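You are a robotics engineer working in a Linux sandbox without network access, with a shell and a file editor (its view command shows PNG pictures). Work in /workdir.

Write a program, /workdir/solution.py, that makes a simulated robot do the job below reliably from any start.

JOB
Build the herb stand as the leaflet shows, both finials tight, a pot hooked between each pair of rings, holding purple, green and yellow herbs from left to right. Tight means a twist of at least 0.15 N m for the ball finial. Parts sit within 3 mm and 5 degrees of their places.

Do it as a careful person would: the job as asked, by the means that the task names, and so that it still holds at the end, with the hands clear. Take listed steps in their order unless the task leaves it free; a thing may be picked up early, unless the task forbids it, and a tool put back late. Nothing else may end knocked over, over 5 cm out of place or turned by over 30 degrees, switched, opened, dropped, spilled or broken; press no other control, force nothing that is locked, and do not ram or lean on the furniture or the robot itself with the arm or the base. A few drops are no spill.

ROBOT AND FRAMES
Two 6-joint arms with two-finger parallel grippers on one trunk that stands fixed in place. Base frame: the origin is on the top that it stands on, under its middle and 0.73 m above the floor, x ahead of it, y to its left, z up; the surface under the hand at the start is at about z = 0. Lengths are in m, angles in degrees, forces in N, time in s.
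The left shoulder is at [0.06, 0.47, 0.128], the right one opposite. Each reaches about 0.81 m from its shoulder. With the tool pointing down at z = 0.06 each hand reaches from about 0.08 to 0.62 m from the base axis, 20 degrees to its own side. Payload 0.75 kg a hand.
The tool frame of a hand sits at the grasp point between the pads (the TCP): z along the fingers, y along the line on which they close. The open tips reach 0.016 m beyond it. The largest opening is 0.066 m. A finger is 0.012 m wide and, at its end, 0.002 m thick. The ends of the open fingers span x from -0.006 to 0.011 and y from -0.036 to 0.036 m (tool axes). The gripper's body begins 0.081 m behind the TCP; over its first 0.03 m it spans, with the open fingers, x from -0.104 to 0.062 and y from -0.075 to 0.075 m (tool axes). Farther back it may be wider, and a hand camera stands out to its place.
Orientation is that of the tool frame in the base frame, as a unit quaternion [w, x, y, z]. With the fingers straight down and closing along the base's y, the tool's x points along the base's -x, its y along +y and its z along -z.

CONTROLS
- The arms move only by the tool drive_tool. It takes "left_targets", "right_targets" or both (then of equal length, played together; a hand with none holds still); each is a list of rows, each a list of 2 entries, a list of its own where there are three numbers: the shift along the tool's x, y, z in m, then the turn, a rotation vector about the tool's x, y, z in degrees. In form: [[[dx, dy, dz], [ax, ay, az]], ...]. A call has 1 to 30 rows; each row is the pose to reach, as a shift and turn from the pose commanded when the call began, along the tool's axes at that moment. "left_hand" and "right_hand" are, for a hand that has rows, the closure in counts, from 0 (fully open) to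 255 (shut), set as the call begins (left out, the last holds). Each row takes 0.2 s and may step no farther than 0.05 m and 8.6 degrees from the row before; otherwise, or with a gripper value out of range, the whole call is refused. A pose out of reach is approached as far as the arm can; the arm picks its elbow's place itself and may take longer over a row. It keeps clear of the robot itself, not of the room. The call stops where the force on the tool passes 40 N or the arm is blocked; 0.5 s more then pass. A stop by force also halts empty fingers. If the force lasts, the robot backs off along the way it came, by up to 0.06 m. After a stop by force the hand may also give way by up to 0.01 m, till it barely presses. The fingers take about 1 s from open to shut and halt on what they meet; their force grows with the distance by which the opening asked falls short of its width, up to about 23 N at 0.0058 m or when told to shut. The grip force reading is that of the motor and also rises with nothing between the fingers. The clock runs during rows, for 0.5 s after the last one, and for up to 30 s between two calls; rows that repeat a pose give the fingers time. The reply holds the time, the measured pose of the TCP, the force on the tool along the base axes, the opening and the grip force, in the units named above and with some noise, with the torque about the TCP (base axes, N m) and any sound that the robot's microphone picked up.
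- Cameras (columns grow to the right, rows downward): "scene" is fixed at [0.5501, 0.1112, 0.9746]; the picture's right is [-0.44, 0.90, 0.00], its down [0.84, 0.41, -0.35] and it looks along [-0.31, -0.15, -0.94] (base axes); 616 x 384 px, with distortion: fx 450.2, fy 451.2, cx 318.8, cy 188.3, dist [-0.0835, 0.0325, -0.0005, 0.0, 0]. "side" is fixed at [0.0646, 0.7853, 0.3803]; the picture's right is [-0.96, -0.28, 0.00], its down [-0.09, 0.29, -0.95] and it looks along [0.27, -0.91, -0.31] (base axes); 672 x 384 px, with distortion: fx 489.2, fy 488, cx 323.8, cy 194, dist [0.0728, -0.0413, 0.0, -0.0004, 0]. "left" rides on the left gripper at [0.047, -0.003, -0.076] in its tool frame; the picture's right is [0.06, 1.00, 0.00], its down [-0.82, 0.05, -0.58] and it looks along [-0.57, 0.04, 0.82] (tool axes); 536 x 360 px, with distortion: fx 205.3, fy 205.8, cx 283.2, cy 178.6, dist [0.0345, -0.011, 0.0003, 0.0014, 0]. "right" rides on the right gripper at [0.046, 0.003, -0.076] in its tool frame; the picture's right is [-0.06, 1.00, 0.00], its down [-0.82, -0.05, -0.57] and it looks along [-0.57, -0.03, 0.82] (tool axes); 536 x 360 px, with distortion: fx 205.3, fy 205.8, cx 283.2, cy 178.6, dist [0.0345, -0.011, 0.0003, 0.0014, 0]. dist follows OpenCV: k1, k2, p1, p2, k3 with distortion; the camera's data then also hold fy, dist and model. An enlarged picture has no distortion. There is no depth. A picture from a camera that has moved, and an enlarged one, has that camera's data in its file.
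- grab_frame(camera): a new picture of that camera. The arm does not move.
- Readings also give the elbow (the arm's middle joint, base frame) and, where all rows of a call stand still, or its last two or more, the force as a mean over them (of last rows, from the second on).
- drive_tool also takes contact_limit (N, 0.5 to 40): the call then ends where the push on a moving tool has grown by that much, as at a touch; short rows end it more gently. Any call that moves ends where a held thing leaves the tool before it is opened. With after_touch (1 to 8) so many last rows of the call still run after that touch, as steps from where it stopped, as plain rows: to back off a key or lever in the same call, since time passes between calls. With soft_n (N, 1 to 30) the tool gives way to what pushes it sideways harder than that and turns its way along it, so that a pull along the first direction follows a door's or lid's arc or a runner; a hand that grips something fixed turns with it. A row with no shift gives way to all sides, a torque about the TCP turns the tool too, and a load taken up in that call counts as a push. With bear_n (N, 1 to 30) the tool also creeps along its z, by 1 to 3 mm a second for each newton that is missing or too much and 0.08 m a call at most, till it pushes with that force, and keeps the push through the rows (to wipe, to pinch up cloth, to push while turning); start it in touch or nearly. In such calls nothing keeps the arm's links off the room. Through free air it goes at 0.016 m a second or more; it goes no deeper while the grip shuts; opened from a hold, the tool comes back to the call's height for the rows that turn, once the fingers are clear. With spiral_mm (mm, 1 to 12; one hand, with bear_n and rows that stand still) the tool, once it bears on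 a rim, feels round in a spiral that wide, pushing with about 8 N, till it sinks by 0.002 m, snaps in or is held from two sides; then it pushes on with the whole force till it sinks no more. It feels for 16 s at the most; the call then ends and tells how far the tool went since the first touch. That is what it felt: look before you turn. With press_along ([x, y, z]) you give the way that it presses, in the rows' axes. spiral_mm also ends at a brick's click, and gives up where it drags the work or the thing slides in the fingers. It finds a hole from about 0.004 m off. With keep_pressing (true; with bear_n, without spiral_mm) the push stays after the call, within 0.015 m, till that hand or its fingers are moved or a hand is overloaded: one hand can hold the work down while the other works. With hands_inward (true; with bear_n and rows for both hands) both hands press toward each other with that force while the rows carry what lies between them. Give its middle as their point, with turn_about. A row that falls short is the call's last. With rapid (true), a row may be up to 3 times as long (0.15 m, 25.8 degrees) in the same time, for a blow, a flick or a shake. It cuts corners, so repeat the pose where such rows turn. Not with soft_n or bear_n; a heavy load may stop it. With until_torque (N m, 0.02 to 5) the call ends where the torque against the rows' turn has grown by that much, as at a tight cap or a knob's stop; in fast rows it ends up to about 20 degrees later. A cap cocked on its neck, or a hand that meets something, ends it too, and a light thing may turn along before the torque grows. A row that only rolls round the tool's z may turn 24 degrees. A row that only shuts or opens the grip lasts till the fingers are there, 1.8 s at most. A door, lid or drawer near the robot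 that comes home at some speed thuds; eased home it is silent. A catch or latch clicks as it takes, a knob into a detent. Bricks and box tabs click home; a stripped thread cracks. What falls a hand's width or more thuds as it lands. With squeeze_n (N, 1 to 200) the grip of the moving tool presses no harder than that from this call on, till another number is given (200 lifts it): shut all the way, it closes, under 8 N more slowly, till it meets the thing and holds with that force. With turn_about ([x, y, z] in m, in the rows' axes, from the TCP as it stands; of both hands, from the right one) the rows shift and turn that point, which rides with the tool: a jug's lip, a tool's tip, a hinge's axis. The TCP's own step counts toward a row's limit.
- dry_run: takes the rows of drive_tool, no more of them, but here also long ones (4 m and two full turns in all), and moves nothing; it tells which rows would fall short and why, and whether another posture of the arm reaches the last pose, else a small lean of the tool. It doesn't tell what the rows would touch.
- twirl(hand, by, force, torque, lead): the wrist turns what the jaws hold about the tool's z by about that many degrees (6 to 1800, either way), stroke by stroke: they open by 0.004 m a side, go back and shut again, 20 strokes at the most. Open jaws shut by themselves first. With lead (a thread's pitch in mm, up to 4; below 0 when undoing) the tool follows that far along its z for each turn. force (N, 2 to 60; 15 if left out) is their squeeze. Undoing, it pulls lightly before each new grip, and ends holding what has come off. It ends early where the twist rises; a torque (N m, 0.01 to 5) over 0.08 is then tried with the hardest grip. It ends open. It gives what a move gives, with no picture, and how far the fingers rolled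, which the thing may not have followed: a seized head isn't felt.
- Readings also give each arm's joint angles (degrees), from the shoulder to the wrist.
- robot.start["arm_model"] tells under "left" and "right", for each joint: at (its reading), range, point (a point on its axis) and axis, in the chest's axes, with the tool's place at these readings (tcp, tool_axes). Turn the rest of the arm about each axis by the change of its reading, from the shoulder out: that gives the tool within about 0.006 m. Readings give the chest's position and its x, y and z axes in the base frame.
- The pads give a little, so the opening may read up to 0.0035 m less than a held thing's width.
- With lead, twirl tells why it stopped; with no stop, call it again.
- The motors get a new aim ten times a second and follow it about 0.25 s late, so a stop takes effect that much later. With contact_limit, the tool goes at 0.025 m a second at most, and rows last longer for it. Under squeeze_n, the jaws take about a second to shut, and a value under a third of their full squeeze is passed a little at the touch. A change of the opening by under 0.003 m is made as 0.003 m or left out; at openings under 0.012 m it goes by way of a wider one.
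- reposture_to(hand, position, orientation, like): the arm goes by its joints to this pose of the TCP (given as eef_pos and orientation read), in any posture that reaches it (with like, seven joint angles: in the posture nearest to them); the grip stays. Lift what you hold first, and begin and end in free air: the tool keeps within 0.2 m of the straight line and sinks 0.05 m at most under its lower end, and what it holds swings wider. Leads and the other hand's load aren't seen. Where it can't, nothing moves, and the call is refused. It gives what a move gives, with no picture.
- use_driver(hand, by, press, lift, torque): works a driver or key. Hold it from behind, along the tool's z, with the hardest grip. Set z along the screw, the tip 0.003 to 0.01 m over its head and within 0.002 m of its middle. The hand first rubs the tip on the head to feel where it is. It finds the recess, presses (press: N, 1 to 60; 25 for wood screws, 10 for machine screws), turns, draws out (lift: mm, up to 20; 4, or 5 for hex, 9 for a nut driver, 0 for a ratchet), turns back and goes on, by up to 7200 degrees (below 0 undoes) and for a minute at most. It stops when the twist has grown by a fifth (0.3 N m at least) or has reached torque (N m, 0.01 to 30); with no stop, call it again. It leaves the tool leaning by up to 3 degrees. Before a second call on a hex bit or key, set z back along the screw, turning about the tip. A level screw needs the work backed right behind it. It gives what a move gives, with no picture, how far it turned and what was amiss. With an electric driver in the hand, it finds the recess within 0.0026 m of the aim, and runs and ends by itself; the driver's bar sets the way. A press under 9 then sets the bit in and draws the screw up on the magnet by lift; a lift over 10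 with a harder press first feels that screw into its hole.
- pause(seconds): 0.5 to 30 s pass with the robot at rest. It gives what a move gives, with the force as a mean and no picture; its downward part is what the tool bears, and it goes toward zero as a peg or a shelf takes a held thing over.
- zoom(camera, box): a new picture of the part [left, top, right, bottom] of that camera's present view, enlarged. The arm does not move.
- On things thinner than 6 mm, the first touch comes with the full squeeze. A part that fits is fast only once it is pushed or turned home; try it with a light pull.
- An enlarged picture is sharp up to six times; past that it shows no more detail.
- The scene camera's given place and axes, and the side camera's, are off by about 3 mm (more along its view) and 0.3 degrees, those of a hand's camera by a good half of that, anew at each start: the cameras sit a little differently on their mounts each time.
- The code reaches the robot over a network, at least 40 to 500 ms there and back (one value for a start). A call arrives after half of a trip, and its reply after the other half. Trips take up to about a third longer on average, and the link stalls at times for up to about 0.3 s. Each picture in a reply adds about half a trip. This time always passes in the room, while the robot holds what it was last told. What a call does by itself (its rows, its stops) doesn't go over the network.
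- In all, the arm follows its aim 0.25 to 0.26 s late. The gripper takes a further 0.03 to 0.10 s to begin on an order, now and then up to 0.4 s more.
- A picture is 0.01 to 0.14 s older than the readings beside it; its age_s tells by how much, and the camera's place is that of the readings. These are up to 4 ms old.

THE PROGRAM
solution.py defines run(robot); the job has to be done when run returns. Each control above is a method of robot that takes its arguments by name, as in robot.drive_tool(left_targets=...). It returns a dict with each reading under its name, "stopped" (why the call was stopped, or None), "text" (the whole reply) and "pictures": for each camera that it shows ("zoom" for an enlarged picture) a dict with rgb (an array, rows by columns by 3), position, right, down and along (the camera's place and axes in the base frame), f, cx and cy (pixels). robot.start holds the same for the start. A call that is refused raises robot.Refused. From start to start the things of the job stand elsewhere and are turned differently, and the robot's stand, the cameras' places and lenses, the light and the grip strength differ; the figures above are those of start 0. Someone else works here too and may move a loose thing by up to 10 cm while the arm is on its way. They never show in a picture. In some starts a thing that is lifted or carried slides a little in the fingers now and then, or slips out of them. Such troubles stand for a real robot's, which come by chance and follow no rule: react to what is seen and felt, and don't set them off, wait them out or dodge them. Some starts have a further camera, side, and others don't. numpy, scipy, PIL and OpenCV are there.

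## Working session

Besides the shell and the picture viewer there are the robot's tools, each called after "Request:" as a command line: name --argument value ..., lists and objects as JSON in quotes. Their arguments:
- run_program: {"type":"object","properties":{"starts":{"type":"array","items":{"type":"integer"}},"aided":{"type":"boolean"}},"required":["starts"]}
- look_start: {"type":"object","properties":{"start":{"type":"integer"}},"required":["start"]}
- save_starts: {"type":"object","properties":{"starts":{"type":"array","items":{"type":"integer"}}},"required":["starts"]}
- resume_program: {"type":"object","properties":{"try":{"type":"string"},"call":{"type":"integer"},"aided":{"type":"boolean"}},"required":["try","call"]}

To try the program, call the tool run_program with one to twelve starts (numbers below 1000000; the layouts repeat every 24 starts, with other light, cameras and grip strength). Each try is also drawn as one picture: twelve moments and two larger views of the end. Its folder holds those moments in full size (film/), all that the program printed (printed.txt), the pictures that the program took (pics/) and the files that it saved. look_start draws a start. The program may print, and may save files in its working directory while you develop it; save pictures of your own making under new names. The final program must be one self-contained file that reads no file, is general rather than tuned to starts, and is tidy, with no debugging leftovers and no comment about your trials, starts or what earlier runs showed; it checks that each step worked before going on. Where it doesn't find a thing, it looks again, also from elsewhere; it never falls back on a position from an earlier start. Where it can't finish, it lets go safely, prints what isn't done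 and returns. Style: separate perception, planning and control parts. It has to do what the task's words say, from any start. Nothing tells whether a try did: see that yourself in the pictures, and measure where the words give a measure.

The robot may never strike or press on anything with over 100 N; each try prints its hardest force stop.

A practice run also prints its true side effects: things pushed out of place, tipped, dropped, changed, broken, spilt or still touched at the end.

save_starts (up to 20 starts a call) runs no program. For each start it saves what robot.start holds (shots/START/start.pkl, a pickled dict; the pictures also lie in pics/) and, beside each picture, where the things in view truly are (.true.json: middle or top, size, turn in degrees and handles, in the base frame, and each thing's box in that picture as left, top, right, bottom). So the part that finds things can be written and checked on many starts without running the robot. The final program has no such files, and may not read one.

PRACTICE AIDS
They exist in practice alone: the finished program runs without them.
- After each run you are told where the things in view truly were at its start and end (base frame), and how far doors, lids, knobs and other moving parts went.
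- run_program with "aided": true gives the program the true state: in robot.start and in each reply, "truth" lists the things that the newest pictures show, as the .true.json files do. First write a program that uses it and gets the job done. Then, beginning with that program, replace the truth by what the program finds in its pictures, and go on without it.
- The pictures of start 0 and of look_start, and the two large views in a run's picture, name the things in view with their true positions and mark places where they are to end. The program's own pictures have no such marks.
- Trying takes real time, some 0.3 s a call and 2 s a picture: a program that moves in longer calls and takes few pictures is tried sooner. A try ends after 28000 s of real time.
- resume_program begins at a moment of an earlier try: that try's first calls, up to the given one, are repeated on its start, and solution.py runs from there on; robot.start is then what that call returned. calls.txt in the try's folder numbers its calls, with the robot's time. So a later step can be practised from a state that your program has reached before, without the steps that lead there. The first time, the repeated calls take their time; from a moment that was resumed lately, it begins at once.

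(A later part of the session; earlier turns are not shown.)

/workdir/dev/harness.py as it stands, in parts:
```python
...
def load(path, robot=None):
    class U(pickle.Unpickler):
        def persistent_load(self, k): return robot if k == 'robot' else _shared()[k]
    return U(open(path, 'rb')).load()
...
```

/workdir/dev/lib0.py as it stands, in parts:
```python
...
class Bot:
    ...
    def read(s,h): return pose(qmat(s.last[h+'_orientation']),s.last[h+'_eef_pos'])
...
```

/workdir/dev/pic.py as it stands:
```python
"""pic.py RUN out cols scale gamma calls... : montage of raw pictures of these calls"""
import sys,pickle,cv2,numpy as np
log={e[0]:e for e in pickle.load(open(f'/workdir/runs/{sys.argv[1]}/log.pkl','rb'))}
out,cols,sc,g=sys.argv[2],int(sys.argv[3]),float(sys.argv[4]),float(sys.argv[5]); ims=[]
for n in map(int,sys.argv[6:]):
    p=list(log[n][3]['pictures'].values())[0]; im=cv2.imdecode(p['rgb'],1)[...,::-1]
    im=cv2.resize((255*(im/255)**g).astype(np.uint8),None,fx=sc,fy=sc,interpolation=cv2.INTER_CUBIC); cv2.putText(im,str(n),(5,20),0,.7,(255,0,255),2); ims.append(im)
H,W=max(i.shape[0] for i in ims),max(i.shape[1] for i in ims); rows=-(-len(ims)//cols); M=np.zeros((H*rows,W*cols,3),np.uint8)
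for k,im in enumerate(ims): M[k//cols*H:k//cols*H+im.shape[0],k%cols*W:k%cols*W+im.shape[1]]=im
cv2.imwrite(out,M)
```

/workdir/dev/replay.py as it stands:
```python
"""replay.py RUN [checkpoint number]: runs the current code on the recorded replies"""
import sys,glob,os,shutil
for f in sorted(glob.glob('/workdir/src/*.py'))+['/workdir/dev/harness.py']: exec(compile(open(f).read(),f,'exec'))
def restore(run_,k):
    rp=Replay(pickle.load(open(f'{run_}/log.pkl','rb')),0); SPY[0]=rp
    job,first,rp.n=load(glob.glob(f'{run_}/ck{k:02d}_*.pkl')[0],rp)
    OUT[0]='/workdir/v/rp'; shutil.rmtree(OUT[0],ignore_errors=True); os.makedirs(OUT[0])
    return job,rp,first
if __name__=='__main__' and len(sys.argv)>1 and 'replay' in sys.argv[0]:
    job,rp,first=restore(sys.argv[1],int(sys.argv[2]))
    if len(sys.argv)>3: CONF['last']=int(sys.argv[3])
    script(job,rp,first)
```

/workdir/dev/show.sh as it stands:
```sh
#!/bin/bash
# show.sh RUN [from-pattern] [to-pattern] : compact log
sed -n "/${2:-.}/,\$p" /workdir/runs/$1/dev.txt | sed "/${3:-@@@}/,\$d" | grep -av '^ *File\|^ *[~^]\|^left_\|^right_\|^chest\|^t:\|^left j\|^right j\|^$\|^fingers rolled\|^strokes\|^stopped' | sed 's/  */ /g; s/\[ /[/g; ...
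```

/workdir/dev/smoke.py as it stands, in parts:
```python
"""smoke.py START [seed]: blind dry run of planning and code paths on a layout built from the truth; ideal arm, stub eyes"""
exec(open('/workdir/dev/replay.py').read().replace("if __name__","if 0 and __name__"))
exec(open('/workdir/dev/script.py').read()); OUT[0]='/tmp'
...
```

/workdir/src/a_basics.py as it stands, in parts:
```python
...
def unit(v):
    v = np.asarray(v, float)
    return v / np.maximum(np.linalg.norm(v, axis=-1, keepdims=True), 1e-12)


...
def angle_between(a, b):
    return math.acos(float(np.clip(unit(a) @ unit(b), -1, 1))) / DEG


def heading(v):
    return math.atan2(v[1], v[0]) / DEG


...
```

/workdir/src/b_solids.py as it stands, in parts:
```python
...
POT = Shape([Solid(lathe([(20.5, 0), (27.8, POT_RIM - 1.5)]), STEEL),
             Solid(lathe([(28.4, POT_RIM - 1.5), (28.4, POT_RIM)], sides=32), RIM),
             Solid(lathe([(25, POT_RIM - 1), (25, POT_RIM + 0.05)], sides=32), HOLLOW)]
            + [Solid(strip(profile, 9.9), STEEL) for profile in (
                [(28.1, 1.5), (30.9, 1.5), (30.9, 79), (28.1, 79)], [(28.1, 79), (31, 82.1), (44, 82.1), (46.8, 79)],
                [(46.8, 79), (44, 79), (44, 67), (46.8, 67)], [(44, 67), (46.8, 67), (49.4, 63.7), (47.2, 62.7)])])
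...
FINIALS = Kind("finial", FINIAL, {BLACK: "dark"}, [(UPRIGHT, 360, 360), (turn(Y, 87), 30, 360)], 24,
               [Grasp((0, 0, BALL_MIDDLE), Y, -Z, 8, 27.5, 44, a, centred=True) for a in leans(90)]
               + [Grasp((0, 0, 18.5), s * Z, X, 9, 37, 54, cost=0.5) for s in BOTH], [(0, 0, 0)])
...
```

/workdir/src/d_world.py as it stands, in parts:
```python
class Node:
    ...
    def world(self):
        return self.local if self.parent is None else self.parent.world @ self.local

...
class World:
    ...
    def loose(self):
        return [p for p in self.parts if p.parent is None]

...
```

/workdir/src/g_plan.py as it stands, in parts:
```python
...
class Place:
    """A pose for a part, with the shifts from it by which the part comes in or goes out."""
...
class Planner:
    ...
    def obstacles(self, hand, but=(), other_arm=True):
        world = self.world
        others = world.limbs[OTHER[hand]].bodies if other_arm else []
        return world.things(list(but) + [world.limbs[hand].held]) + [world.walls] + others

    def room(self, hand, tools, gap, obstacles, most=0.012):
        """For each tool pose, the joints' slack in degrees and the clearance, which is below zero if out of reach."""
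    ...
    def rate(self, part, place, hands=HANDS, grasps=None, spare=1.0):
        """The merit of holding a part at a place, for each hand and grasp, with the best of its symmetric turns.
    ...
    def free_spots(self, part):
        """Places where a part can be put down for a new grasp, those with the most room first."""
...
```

```bash
cd /workdir; for s in 4 6 8 11; do echo "## $s"; W=130 dev/show.sh 025_start$s "." "step 1" | grep -a "presence\|name plate\|anchor" | head -7; W=130 dev/show.sh 025_start$s "step 3" | grep -a "presence\|missed" | head -4; done; rm -f v/m.png; python3 - <<'E'
import pickle,cv2,numpy as np
ims=[]
for s in (4,6,8,11):
    log=pickle.load(open(f'/workdir/runs/025_start{s}/log.pkl','rb'))
    for n,name,kw,r in log:
        if name=='grab_frame' and kw['camera']=='scene':
            p=r['pictures']['scene']; print(s,n,p['position']); ims.append(cv2.imdecode(p['rgb'],1)[...,::-1]); break
H=max(i.shape[0] for i in ims);W=max(i.shape[1] for i in ims)
M=np.zeros((2*H,2*W,3),np.uint8)
for k,im in enumerate(ims): M[k//2*H:k//2*H+im.shape[0],k%2*W:k%2*W+im.shape[1]]=im
cv2.imwrite('v/m.png',cv2.resize(M,None,fx=1.3,fy=1.3,interpolation=cv2.INTER_CUBIC))
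E
```

```text
## 4
 [7] presence name plate None
 [12] recognise name plate 0.40 [328. -371. 3.] tilt 90 head 154
 [13] recognise name plate 0.36 [229. -306. 11.] tilt 90 head 73
 [14] recognise name plate 0.34 [404. -331. 11.] tilt 90 head 91
 [15] recognise name plate 0.39 [327. -371. 3.] tilt 90 head 163
 [16] recognise name plate 0.39 [228. -307. 11.] tilt 90 head 65
 [17] recognise name plate 0.45 [561. 191. 18.] tilt 0 head 86
 [194] presence name plate 0.5212765957446809
 [206] presence name plate 0.5319148936170213
 [218] presence name plate 0.5212765957446809
 [230] presence name plate 0.5212765957446809
## 6
 [7] presence name plate None
 [12] recognise name plate 0.41 [499. -343. 3.] tilt 90 head 17
 [13] recognise name plate 0.41 [213. -494. 18.] tilt 1 head 176
 [14] recognise name plate 0.23 [249. -268. 11.] tilt 90 head 13
 [15] recognise name plate 0.53 [172. 454. 18.] tilt 0 head 180
 [16] recognise name plate 0.60 [530. -196. 18.] tilt 0 head 87
anchor off [15.27 -0.79 0. ] -0.4340018089722498 leaflet [2.07 -1.44]
 [188] presence green herb 0.6610169491525424
 [192] presence name plate 0.6229508196721312
 [200] presence green herb 0.6810344827586207
 [204] presence name plate 0.6229508196721312
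## 8
 [7] presence name plate None
 [12] recognise name plate 0.39 [455. -401. 3.] tilt 90 head -61
 [13] recognise name plate 0.60 [51. -353. 18.] tilt 0 head 90
 [14] recognise name plate 0.37 [225. -499. 3.] tilt 90 head 38
 [15] recognise name plate 0.20 [247. -309. 11.] tilt 90 head 108
 [16] recognise name plate 0.40 [-9. -376. 18.] tilt 0 head 135
 [17] recognise name plate 0.44 [455. -401. 3.] tilt 90 head -50
 [195] missed name plate: 0.13/99
 [202] presence yellow herb 0.6875
 [214] missed name plate: 0.10/109
 [221] presence yellow herb 0.6953125
## 11
 [7] presence name plate 0.42105263157894735
 [12] recognise name plate 0.48 [251. -406. 3.] tilt 90 head 81
 [13] recognise name plate 0.45 [61. -355. 18.] tilt 0 head 90
 [14] recognise name plate 0.02 [577. -103. 18.] tilt 0 head 99
 [15] recognise name plate 0.16 [524. -113. 18.] tilt 0 head 100
 [16] recognise name plate 0.45 [433. -483. 3.] tilt 90 head 146
 [17] recognise name plate 0.72 [213. -467. 3.] tilt 90 head 58
4 3 [0.4344 0.3903 1.3235]
6 3 [-0.0504 -0.1756  1.0465]
8 3 [ 0.6254 -0.0498  1.4379]
11 3 [ 0.3779 -0.296   1.4199]
```

View /workdir/v/m.png

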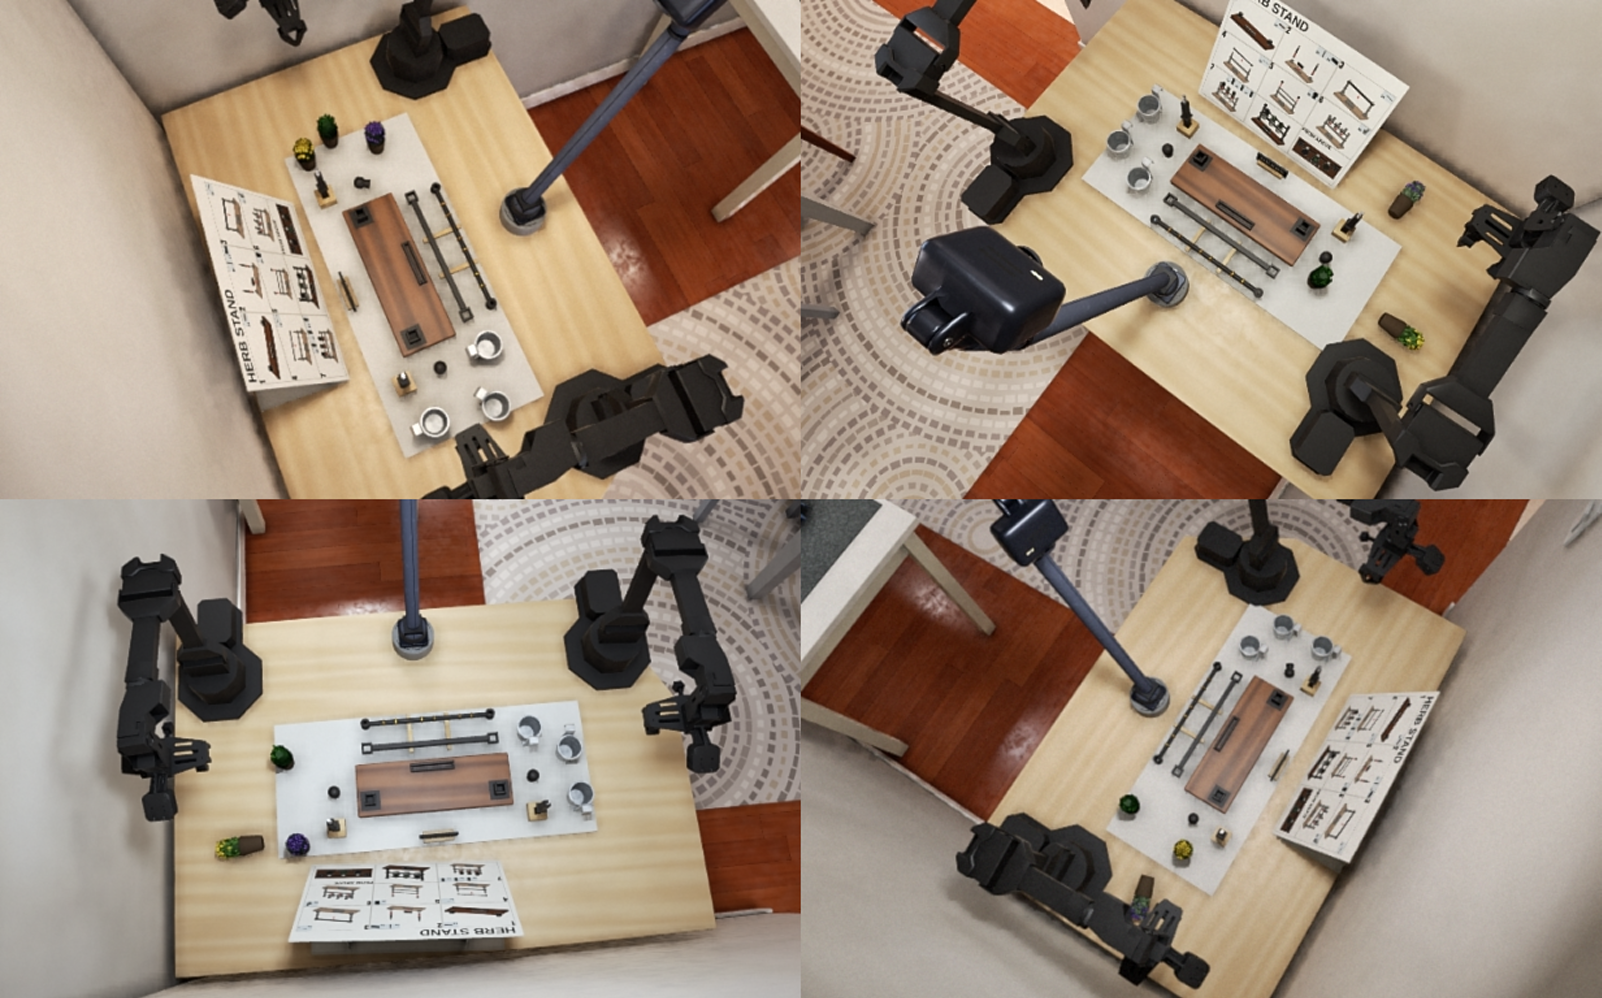

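```bash
cd /workdir; W=150 dev/show.sh 025_start2 "step 10" "step 11" | grep -av "settle\|recognise\|^ sink\| foot " | head -70; cat dev/t24.py | head -30
```

```text
=== step 10 pot at call 834 t 1169.1
ROUTE pot at [432. 303. 48.] tilt 2: ('left', 35, 'direct')
 [843] l d2.2/0.25 m 0.87 | pot 0.83/236 d2.0/3.1 E(0.2 -0.1 -0.3 t2/0)
 [846] l d0.5/0.15 m 0.98 | pot 0.85/95 d0.2/0.3 E(0.4 -0.3 -0.3 t1/0)
 gripped 3.5 33.2
 [850] l d0.5/0.05 m 1.00 | pot 0.85/75 d4.9/7.3 E(-0.5 -1.0 0.1 t4/4)
pot: the pot can't be fitted as it is held
 [852] l d3.4/0.36 m 0.91 | pot 0.91/74 d0.5/2.9 E(1.3 -1.1 1.2 t1/2)
 [857] missed pot: 0.58/100
 [857] l d1.4/0.19 m 0.79 | pot UNSEEN E(-1.0 -1.0 0.0 t0/0)
pot: the pot did not stay where it was put
ROUTE pot at [241. 272. 48.] tilt 2: ('left', 34, 'direct')
 [868] l d2.3/0.47 m 1.00 | pot 0.81/238 d1.9/1.2 E(-0.3 -0.3 0.4 t1/0)
 [871] l d1.1/0.22 m 1.00 | pot 0.90/102 d1.0/0.4 E(-0.6 -0.8 1.1 t1/0)
 gripped 5.8 33.0
 [878] l d0.9/0.05 m 1.00 | pot 0.79/82 d2.7/5.5 E(0.3 -0.1 1.4 t5/5)
 watcher True [-2. -160. 146.]
 [885] l d1.3/0.12 r d0.5/0.21 m 0.93 | pot 0.89/331 d0.6/4.9 E(-0.9 0.0 0.4 t3/3) | rrail 0.82/204 d0.3/0.0
pot: the left arm can't reach that far
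 [891] l d1.7/0.15 m 1.00 | pot 0.94/82 d0.3/1.1 E(-0.5 -0.4 -0.4 t1/0)
 [897] l d2.0/0.19 m 1.00 | pot 0.95/125 d2.7/0.3 E(-0.4 -0.4 0.8 t0/0)
ROUTE pot at [244. 271. 50.] tilt 0: ('left', 45, 'direct')
 [907] l d0.9/0.33 m 0.84 | pot 0.85/204 d0.8/0.4 E(-0.2 0.2 0.3 t0/0)
 [910] l d2.2/0.20 m 0.93 | pot 0.75/84 d1.1/1.6 E(0.2 -0.5 1.1 t2/0)
 gripped 4.2 33.5
 [914] l d0.5/0.06 m 0.86 | pot 0.80/80 d0.6/1.0 E(0.1 -0.6 1.9 t1/1)
 watcher True [-2. -206. 188.]
 [920] l d1.0/0.14 r d0.9/0.11 m 0.97 | pot 0.80/249 d2.9/8.7 E(-1.0 0.8 -0.2 t7/7) | rrail 0.93/205 d0.2/0.0
pot: the left arm can't reach that far
 [925] l d1.2/0.26 m 0.83 | pot 0.86/74 d0.9/1.8 E(-0.0 0.1 0.1 t2/1)
 [931] l d1.4/0.26 m 0.91 | pot 0.71/78 d4.4/3.1 E(0.5 -0.2 -0.1 t1/0)
ROUTE pot at [243. 267. 49.] tilt 1: ('left', 44, 'direct')
 [941] l d1.9/0.34 m 0.96 | pot 0.91/221 d1.3/1.2 E(0.1 -0.8 1.0 t0/0)
ROUTE pot at [242. 267. 50.] tilt 0: ('left', 37, 'via [231. -29. 8.] tilt 0')
 [951] l d0.6/0.21 m 0.96 | pot 0.82/264 d1.1/0.1 E(0.4 -0.3 0.0 t0/0)
 [954] l d0.6/0.09 m 0.85 | pot 0.91/85 d0.8/1.2 E(0.9 -0.2 -0.5 t1/0)
 gripped 2.9 33.2
 [958] l d0.3/0.04 m 0.87 | pot 0.81/68 d0.4/1.3 E(0.4 0.3 -0.7 t2/1)
 [960] l d0.6/0.35 m 0.89 | pot 0.96/71 d0.4/0.2 E(0.0 -0.2 -1.9 t0/1)
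 [971] l d0.8/0.09 m 0.95 | pot 0.87/119 d2.3/0.4 E(-0.5 -0.1 -0.7 t0/0)
ROUTE pot at [242. -31. 48.] tilt 0: ('right', 22, 'direct')
 [980] r d0.7/0.18 m 0.97 | pot 0.87/193 d1.1/1.2 E(0.3 0.2 -1.4 t1/0)
 [983] r d0.9/0.29 m 0.92 | pot 0.93/76 d1.2/0.9 E(0.4 0.4 -0.3 t1/0)
 gripped 3.0 33.3
 [987] r d0.7/0.19 m 0.88 | pot 0.95/55 d1.1/1.5 E(0.1 1.1 -0.1 t2/1)
 watcher True [5. 241. 121.]
 [993] r d0.9/0.24 l d1.5/0.11 m 0.96 | pot 0.76/304 d0.5/2.1 E(-0.4 1.0 -0.3 t2/1) | rrail 0.89/368 d0.4/0.2
 [1003] r d1.2/0.14 l d0.7/0.07 m 0.98 | pot 0.67/266 d0.9/1.0 E(-0.3 0.2 0.3 t0/0) | rrail 0.91/308 d0.2/0.1
 [1009] r d0.3/0.14 l d0.3/0.11 m 0.97 | pot 0.74/307 d0.3/0.5 E(-0.9 -0.1 0.3 t0/0) | rrail 0.93/288 d0.1/0.0
 [1015] r d1.4/0.16 l d0.4/0.01 m 0.96 | pot 0.73/308 d0.1/0.1 E(-1.2 -0.1 -0.4 t0/0) | rrail 0.92/287 d0.0/0.0
 gate True [-5.96 -5.88]
 [1023] r d0.7/0.15 l d0.5/0.08 m 0.97 | pot 0.87/360 d1.7/1.1 E(-0.5 -0.6 0.0 t1/1)
 SEATED True [0.65 0.81 -1.76 0.02 -1.13 -0.18]
exec(open('/workdir/dev/smoke.py').read().replace("if 'smoke' in","if 0 and 'smoke' in"))
w0=Planner.way_to
def w1(self,hand,goal,gap,but=()):
    r=w0(self,hand,goal,gap,but)
    if r is None:
        limb=self.world.limbs[hand]; obs=self.obstacles(hand,but); load=None if limb.held is None else apply(limb.held.local,limb.held.kind.skin)
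        print('NOWAY',hand,[f.name for f in traceback.extract_stack()[-5:-1]],'from',fmt(limb.hand.world),'to',fmt(goal),'gap',gap)
        for end in (limb.hand.world,goal):
            rungs=limb.joints_for(np.array([shifted(end,Z*h) for h in np.arange(0,.15,.015)]))
            print('q',rungs[0],'\nslack',limb.kin.slack(rungs),'\nclear',clearance(*arm_balls(limb,rungs,gap,load),obs)*1000)
            print('by',[(getattr(o,'name',None) or [k for k,v in globals().items() if v is o.shape],round(1000*clearance(*arm_balls(limb,rungs[:3],gap,load),[o]).min(),1)) for o in obs if clearance(*arm_balls(limb,rungs[:3],gap,load),[o]).min()<.012])
        raise RuntimeError
    return r
Planner.way_to=w1
for a in sys.argv[1:]: smoke(*map(int,a.split(':')))
```

```bash
cd /workdir; cat > dev/t26.py <<'E'
exec(open('/workdir/dev/replay.py').read().replace("if __name__","if 0 and __name__"))
job,rp,first=restore(sys.argv[1],int(sys.argv[2])); w=job.world; pl=job.planner
for p in w.loose(): print(p.name,np.round(p.middle*1000),round(heading(p.world[:3,0])))
p=[p for p in w.loose() if p.kind is FINIALS][0]
for spare in (1,.5,0):
    t=time.time(); r=pl.rate(p,Place(p.world),spare=spare); print(spare,{(h,p.kind.grasps.index(g)):round(v[0],2) for (h,g),v in r.items()},time.time()-t)
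print(np.round(np.array(pl.free_spots(p))*1000))
for gi in (4,5,6,7,8):
    g=p.kind.grasps[gi]; tools=p.world@p.kind.spins@g.tool
    s,c=pl.room('left',tools,g.opening,pl.obstacles('left',[p],False)); print(gi,np.round(c*1000).astype(int))
E
OMP_NUM_THREADS=1 python3 dev/t26.py runs/025_start3 7
```

```text
pot [264. 292.  48.] 0
pot [219. 197.  48.] 0
green herb [ 143. -276.   60.] 0
yellow herb [ 436. -353.   60.] 0
purple herb [ 151. -350.   60.] 0
pot [376. 297.  49.] 37
finial [282. 245.  26.] 0
1 {} 0.2638366222381592
0.5 {('left', 6): np.float64(-0.64)} 0.24632740020751953
0 {('left', 6): np.float64(-0.64), ('left', 7): np.float64(0.68)} 0.31899309158325195
[[ 195.  -30.    8.]
 [ 195. -130.    8.]
 [ 195.   70.    8.]]
4 [  -19   -13    -8    -4    -7    -7    -8   -26   -28 -1000    -1    -6    -7    -7    -7   -13   -18   -14   -14    -8    -6 -1000   -14   -14]
5 [  -14   -14    -9    -7    -4    -5    -6    -7    -7 -1000    -4    -6    -6    -7    -8   -14   -14    -9    -6    -6    -7    -6    -6    -8]
6 [  -10   -11   -10    -8    -8    -4    -1    -6    -6 -1000    -6    -6    -8    -8   -10   -11   -10    -4    -1    -4    -7    -7    -6    -7]
7 [   -7   -10   -11   -10   -11    -9    -6    -7    -8 -1000    -8    -9   -11   -10   -11   -10    -6    -2    -8   -10    -8    -6    -6    -7]
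8 [   -7    -8    -9   -11   -14   -16   -14    -9    -7 -1000   -13   -16   -15   -12   -10    -8    -4    -8    -7   -27   -29   -13     1    -5]
```

```bash
cd /workdir; rm -rf src_c5; cp -r src src_c5; cat > dev/t27.py <<'E'
exec(open('/workdir/dev/replay.py').read().replace("if __name__","if 0 and __name__"))
# stable poses of the pot for some centres of mass
P=POT.points*1000; h=ConvexHull(P)
keys=np.round(h.equations,3); u,inv=np.unique(keys,axis=0,return_inverse=True); inv=inv.ravel()
for com in ((4,0,28),(8,0,32),(12,0,36)):
    com=np.array(com,float); print(com)
    for k,eq in enumerate(u):
        pts=P[np.unique(h.simplices[inv==k])]; n=eq[:3]/np.linalg.norm(eq[:3]); a=unit(np.cross(n,[.3,.5,.81])); b=np.cross(n,a)
        try: H=ConvexHull(np.c_[pts@a,pts@b])
        except Exception: continue
        m=-(H.equations@[com@a,com@b,1]).max()
        if m>0.3: print('  down',np.round(n,2),'azim %.0f tilt %.1f margin %.1f h %.1f'%(heading(n),angle_between(-n,Z),m,-(eq[3]+com@n)))
# text of the plate
job,rp,first=restore('runs/024_start0',3)
log=rp.all
E
OMP_NUM_THREADS=1 python3 dev/t27.py; rm -f v/m.png; python3 dev/pic.py 024_start0 v/m.png 2 1.3 0.7 186 197 172 173
```

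```text
[ 4.  0. 28.]
  down [-0.98 -0.13 -0.14] azim -173 tilt 82.0 margin 1.3 h 28.0
  down [-0.98  0.13 -0.14] azim 173 tilt 82.0 margin 1.3 h 28.0
  down [-0.37 -0.    0.93] azim -180 tilt 158.1 margin 2.9 h 40.1
  down [-0.19 -0.62  0.76] azim -107 tilt 139.3 margin 0.8 h 42.1
  down [-0.19  0.62  0.76] azim 107 tilt 139.3 margin 0.8 h 42.1
  down [-0.  0. -1.] azim 180 tilt 0.0 margin 16.4 h 28.0
  down [ 0.36 -0.92 -0.14] azim -68 tilt 82.0 margin 4.8 h 22.6
  down [ 0.36  0.92 -0.14] azim 68 tilt 82.0 margin 4.8 h 22.6
  down [ 0.96 -0.   -0.28] azim -0 tilt 73.4 margin 9.9 h 33.3
[ 8.  0. 32.]
  down [-0.98 -0.13 -0.14] azim -173 tilt 82.0 margin 1.2 h 32.5
  down [-0.98  0.13 -0.14] azim 173 tilt 82.0 margin 1.2 h 32.5
  down [-0.37 -0.    0.93] azim -180 tilt 158.1 margin 3.7 h 37.9
  down [-0.27 -0.51  0.82] azim -118 tilt 145.0 margin 0.4 h 39.8
  down [-0.27  0.51  0.82] azim 118 tilt 145.0 margin 0.4 h 39.8
  down [-0.  0. -1.] azim 180 tilt 0.0 margin 12.4 h 32.0
  down [ 0.36 -0.92 -0.14] azim -68 tilt 82.0 margin 4.9 h 21.7
  down [ 0.36  0.92 -0.14] azim 68 tilt 82.0 margin 4.9 h 21.7
  down [ 0.96 -0.   -0.28] azim -0 tilt 73.4 margin 9.9 h 30.6
[12.  0. 36.]
  down [-0.98 -0.13 -0.14] azim -173 tilt 82.0 margin 0.7 h 36.9
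  down [-0.98  0.13 -0.14] azim 173 tilt 82.0 margin 0.7 h 36.9
  down [-0.37 -0.    0.93] azim -180 tilt 158.1 margin 4.5 h 35.7
  down [-0.27 -0.51  0.82] azim -118 tilt 145.0 margin 0.6 h 37.6
  down [-0.27  0.51  0.82] azim 118 tilt 145.0 margin 0.6 h 37.6
  down [-0.  0. -1.] azim 180 tilt 0.0 margin 8.4 h 36.0
  down [ 0.41 -0.91 -0.12] azim -66 tilt 83.1 margin 1.2 h 20.8
  down [ 0.41  0.91 -0.12] azim 66 tilt 83.1 margin 1.2 h 20.8
  down [ 0.96 -0.   -0.28] azim -0 tilt 73.4 margin 9.9 h 27.9
```

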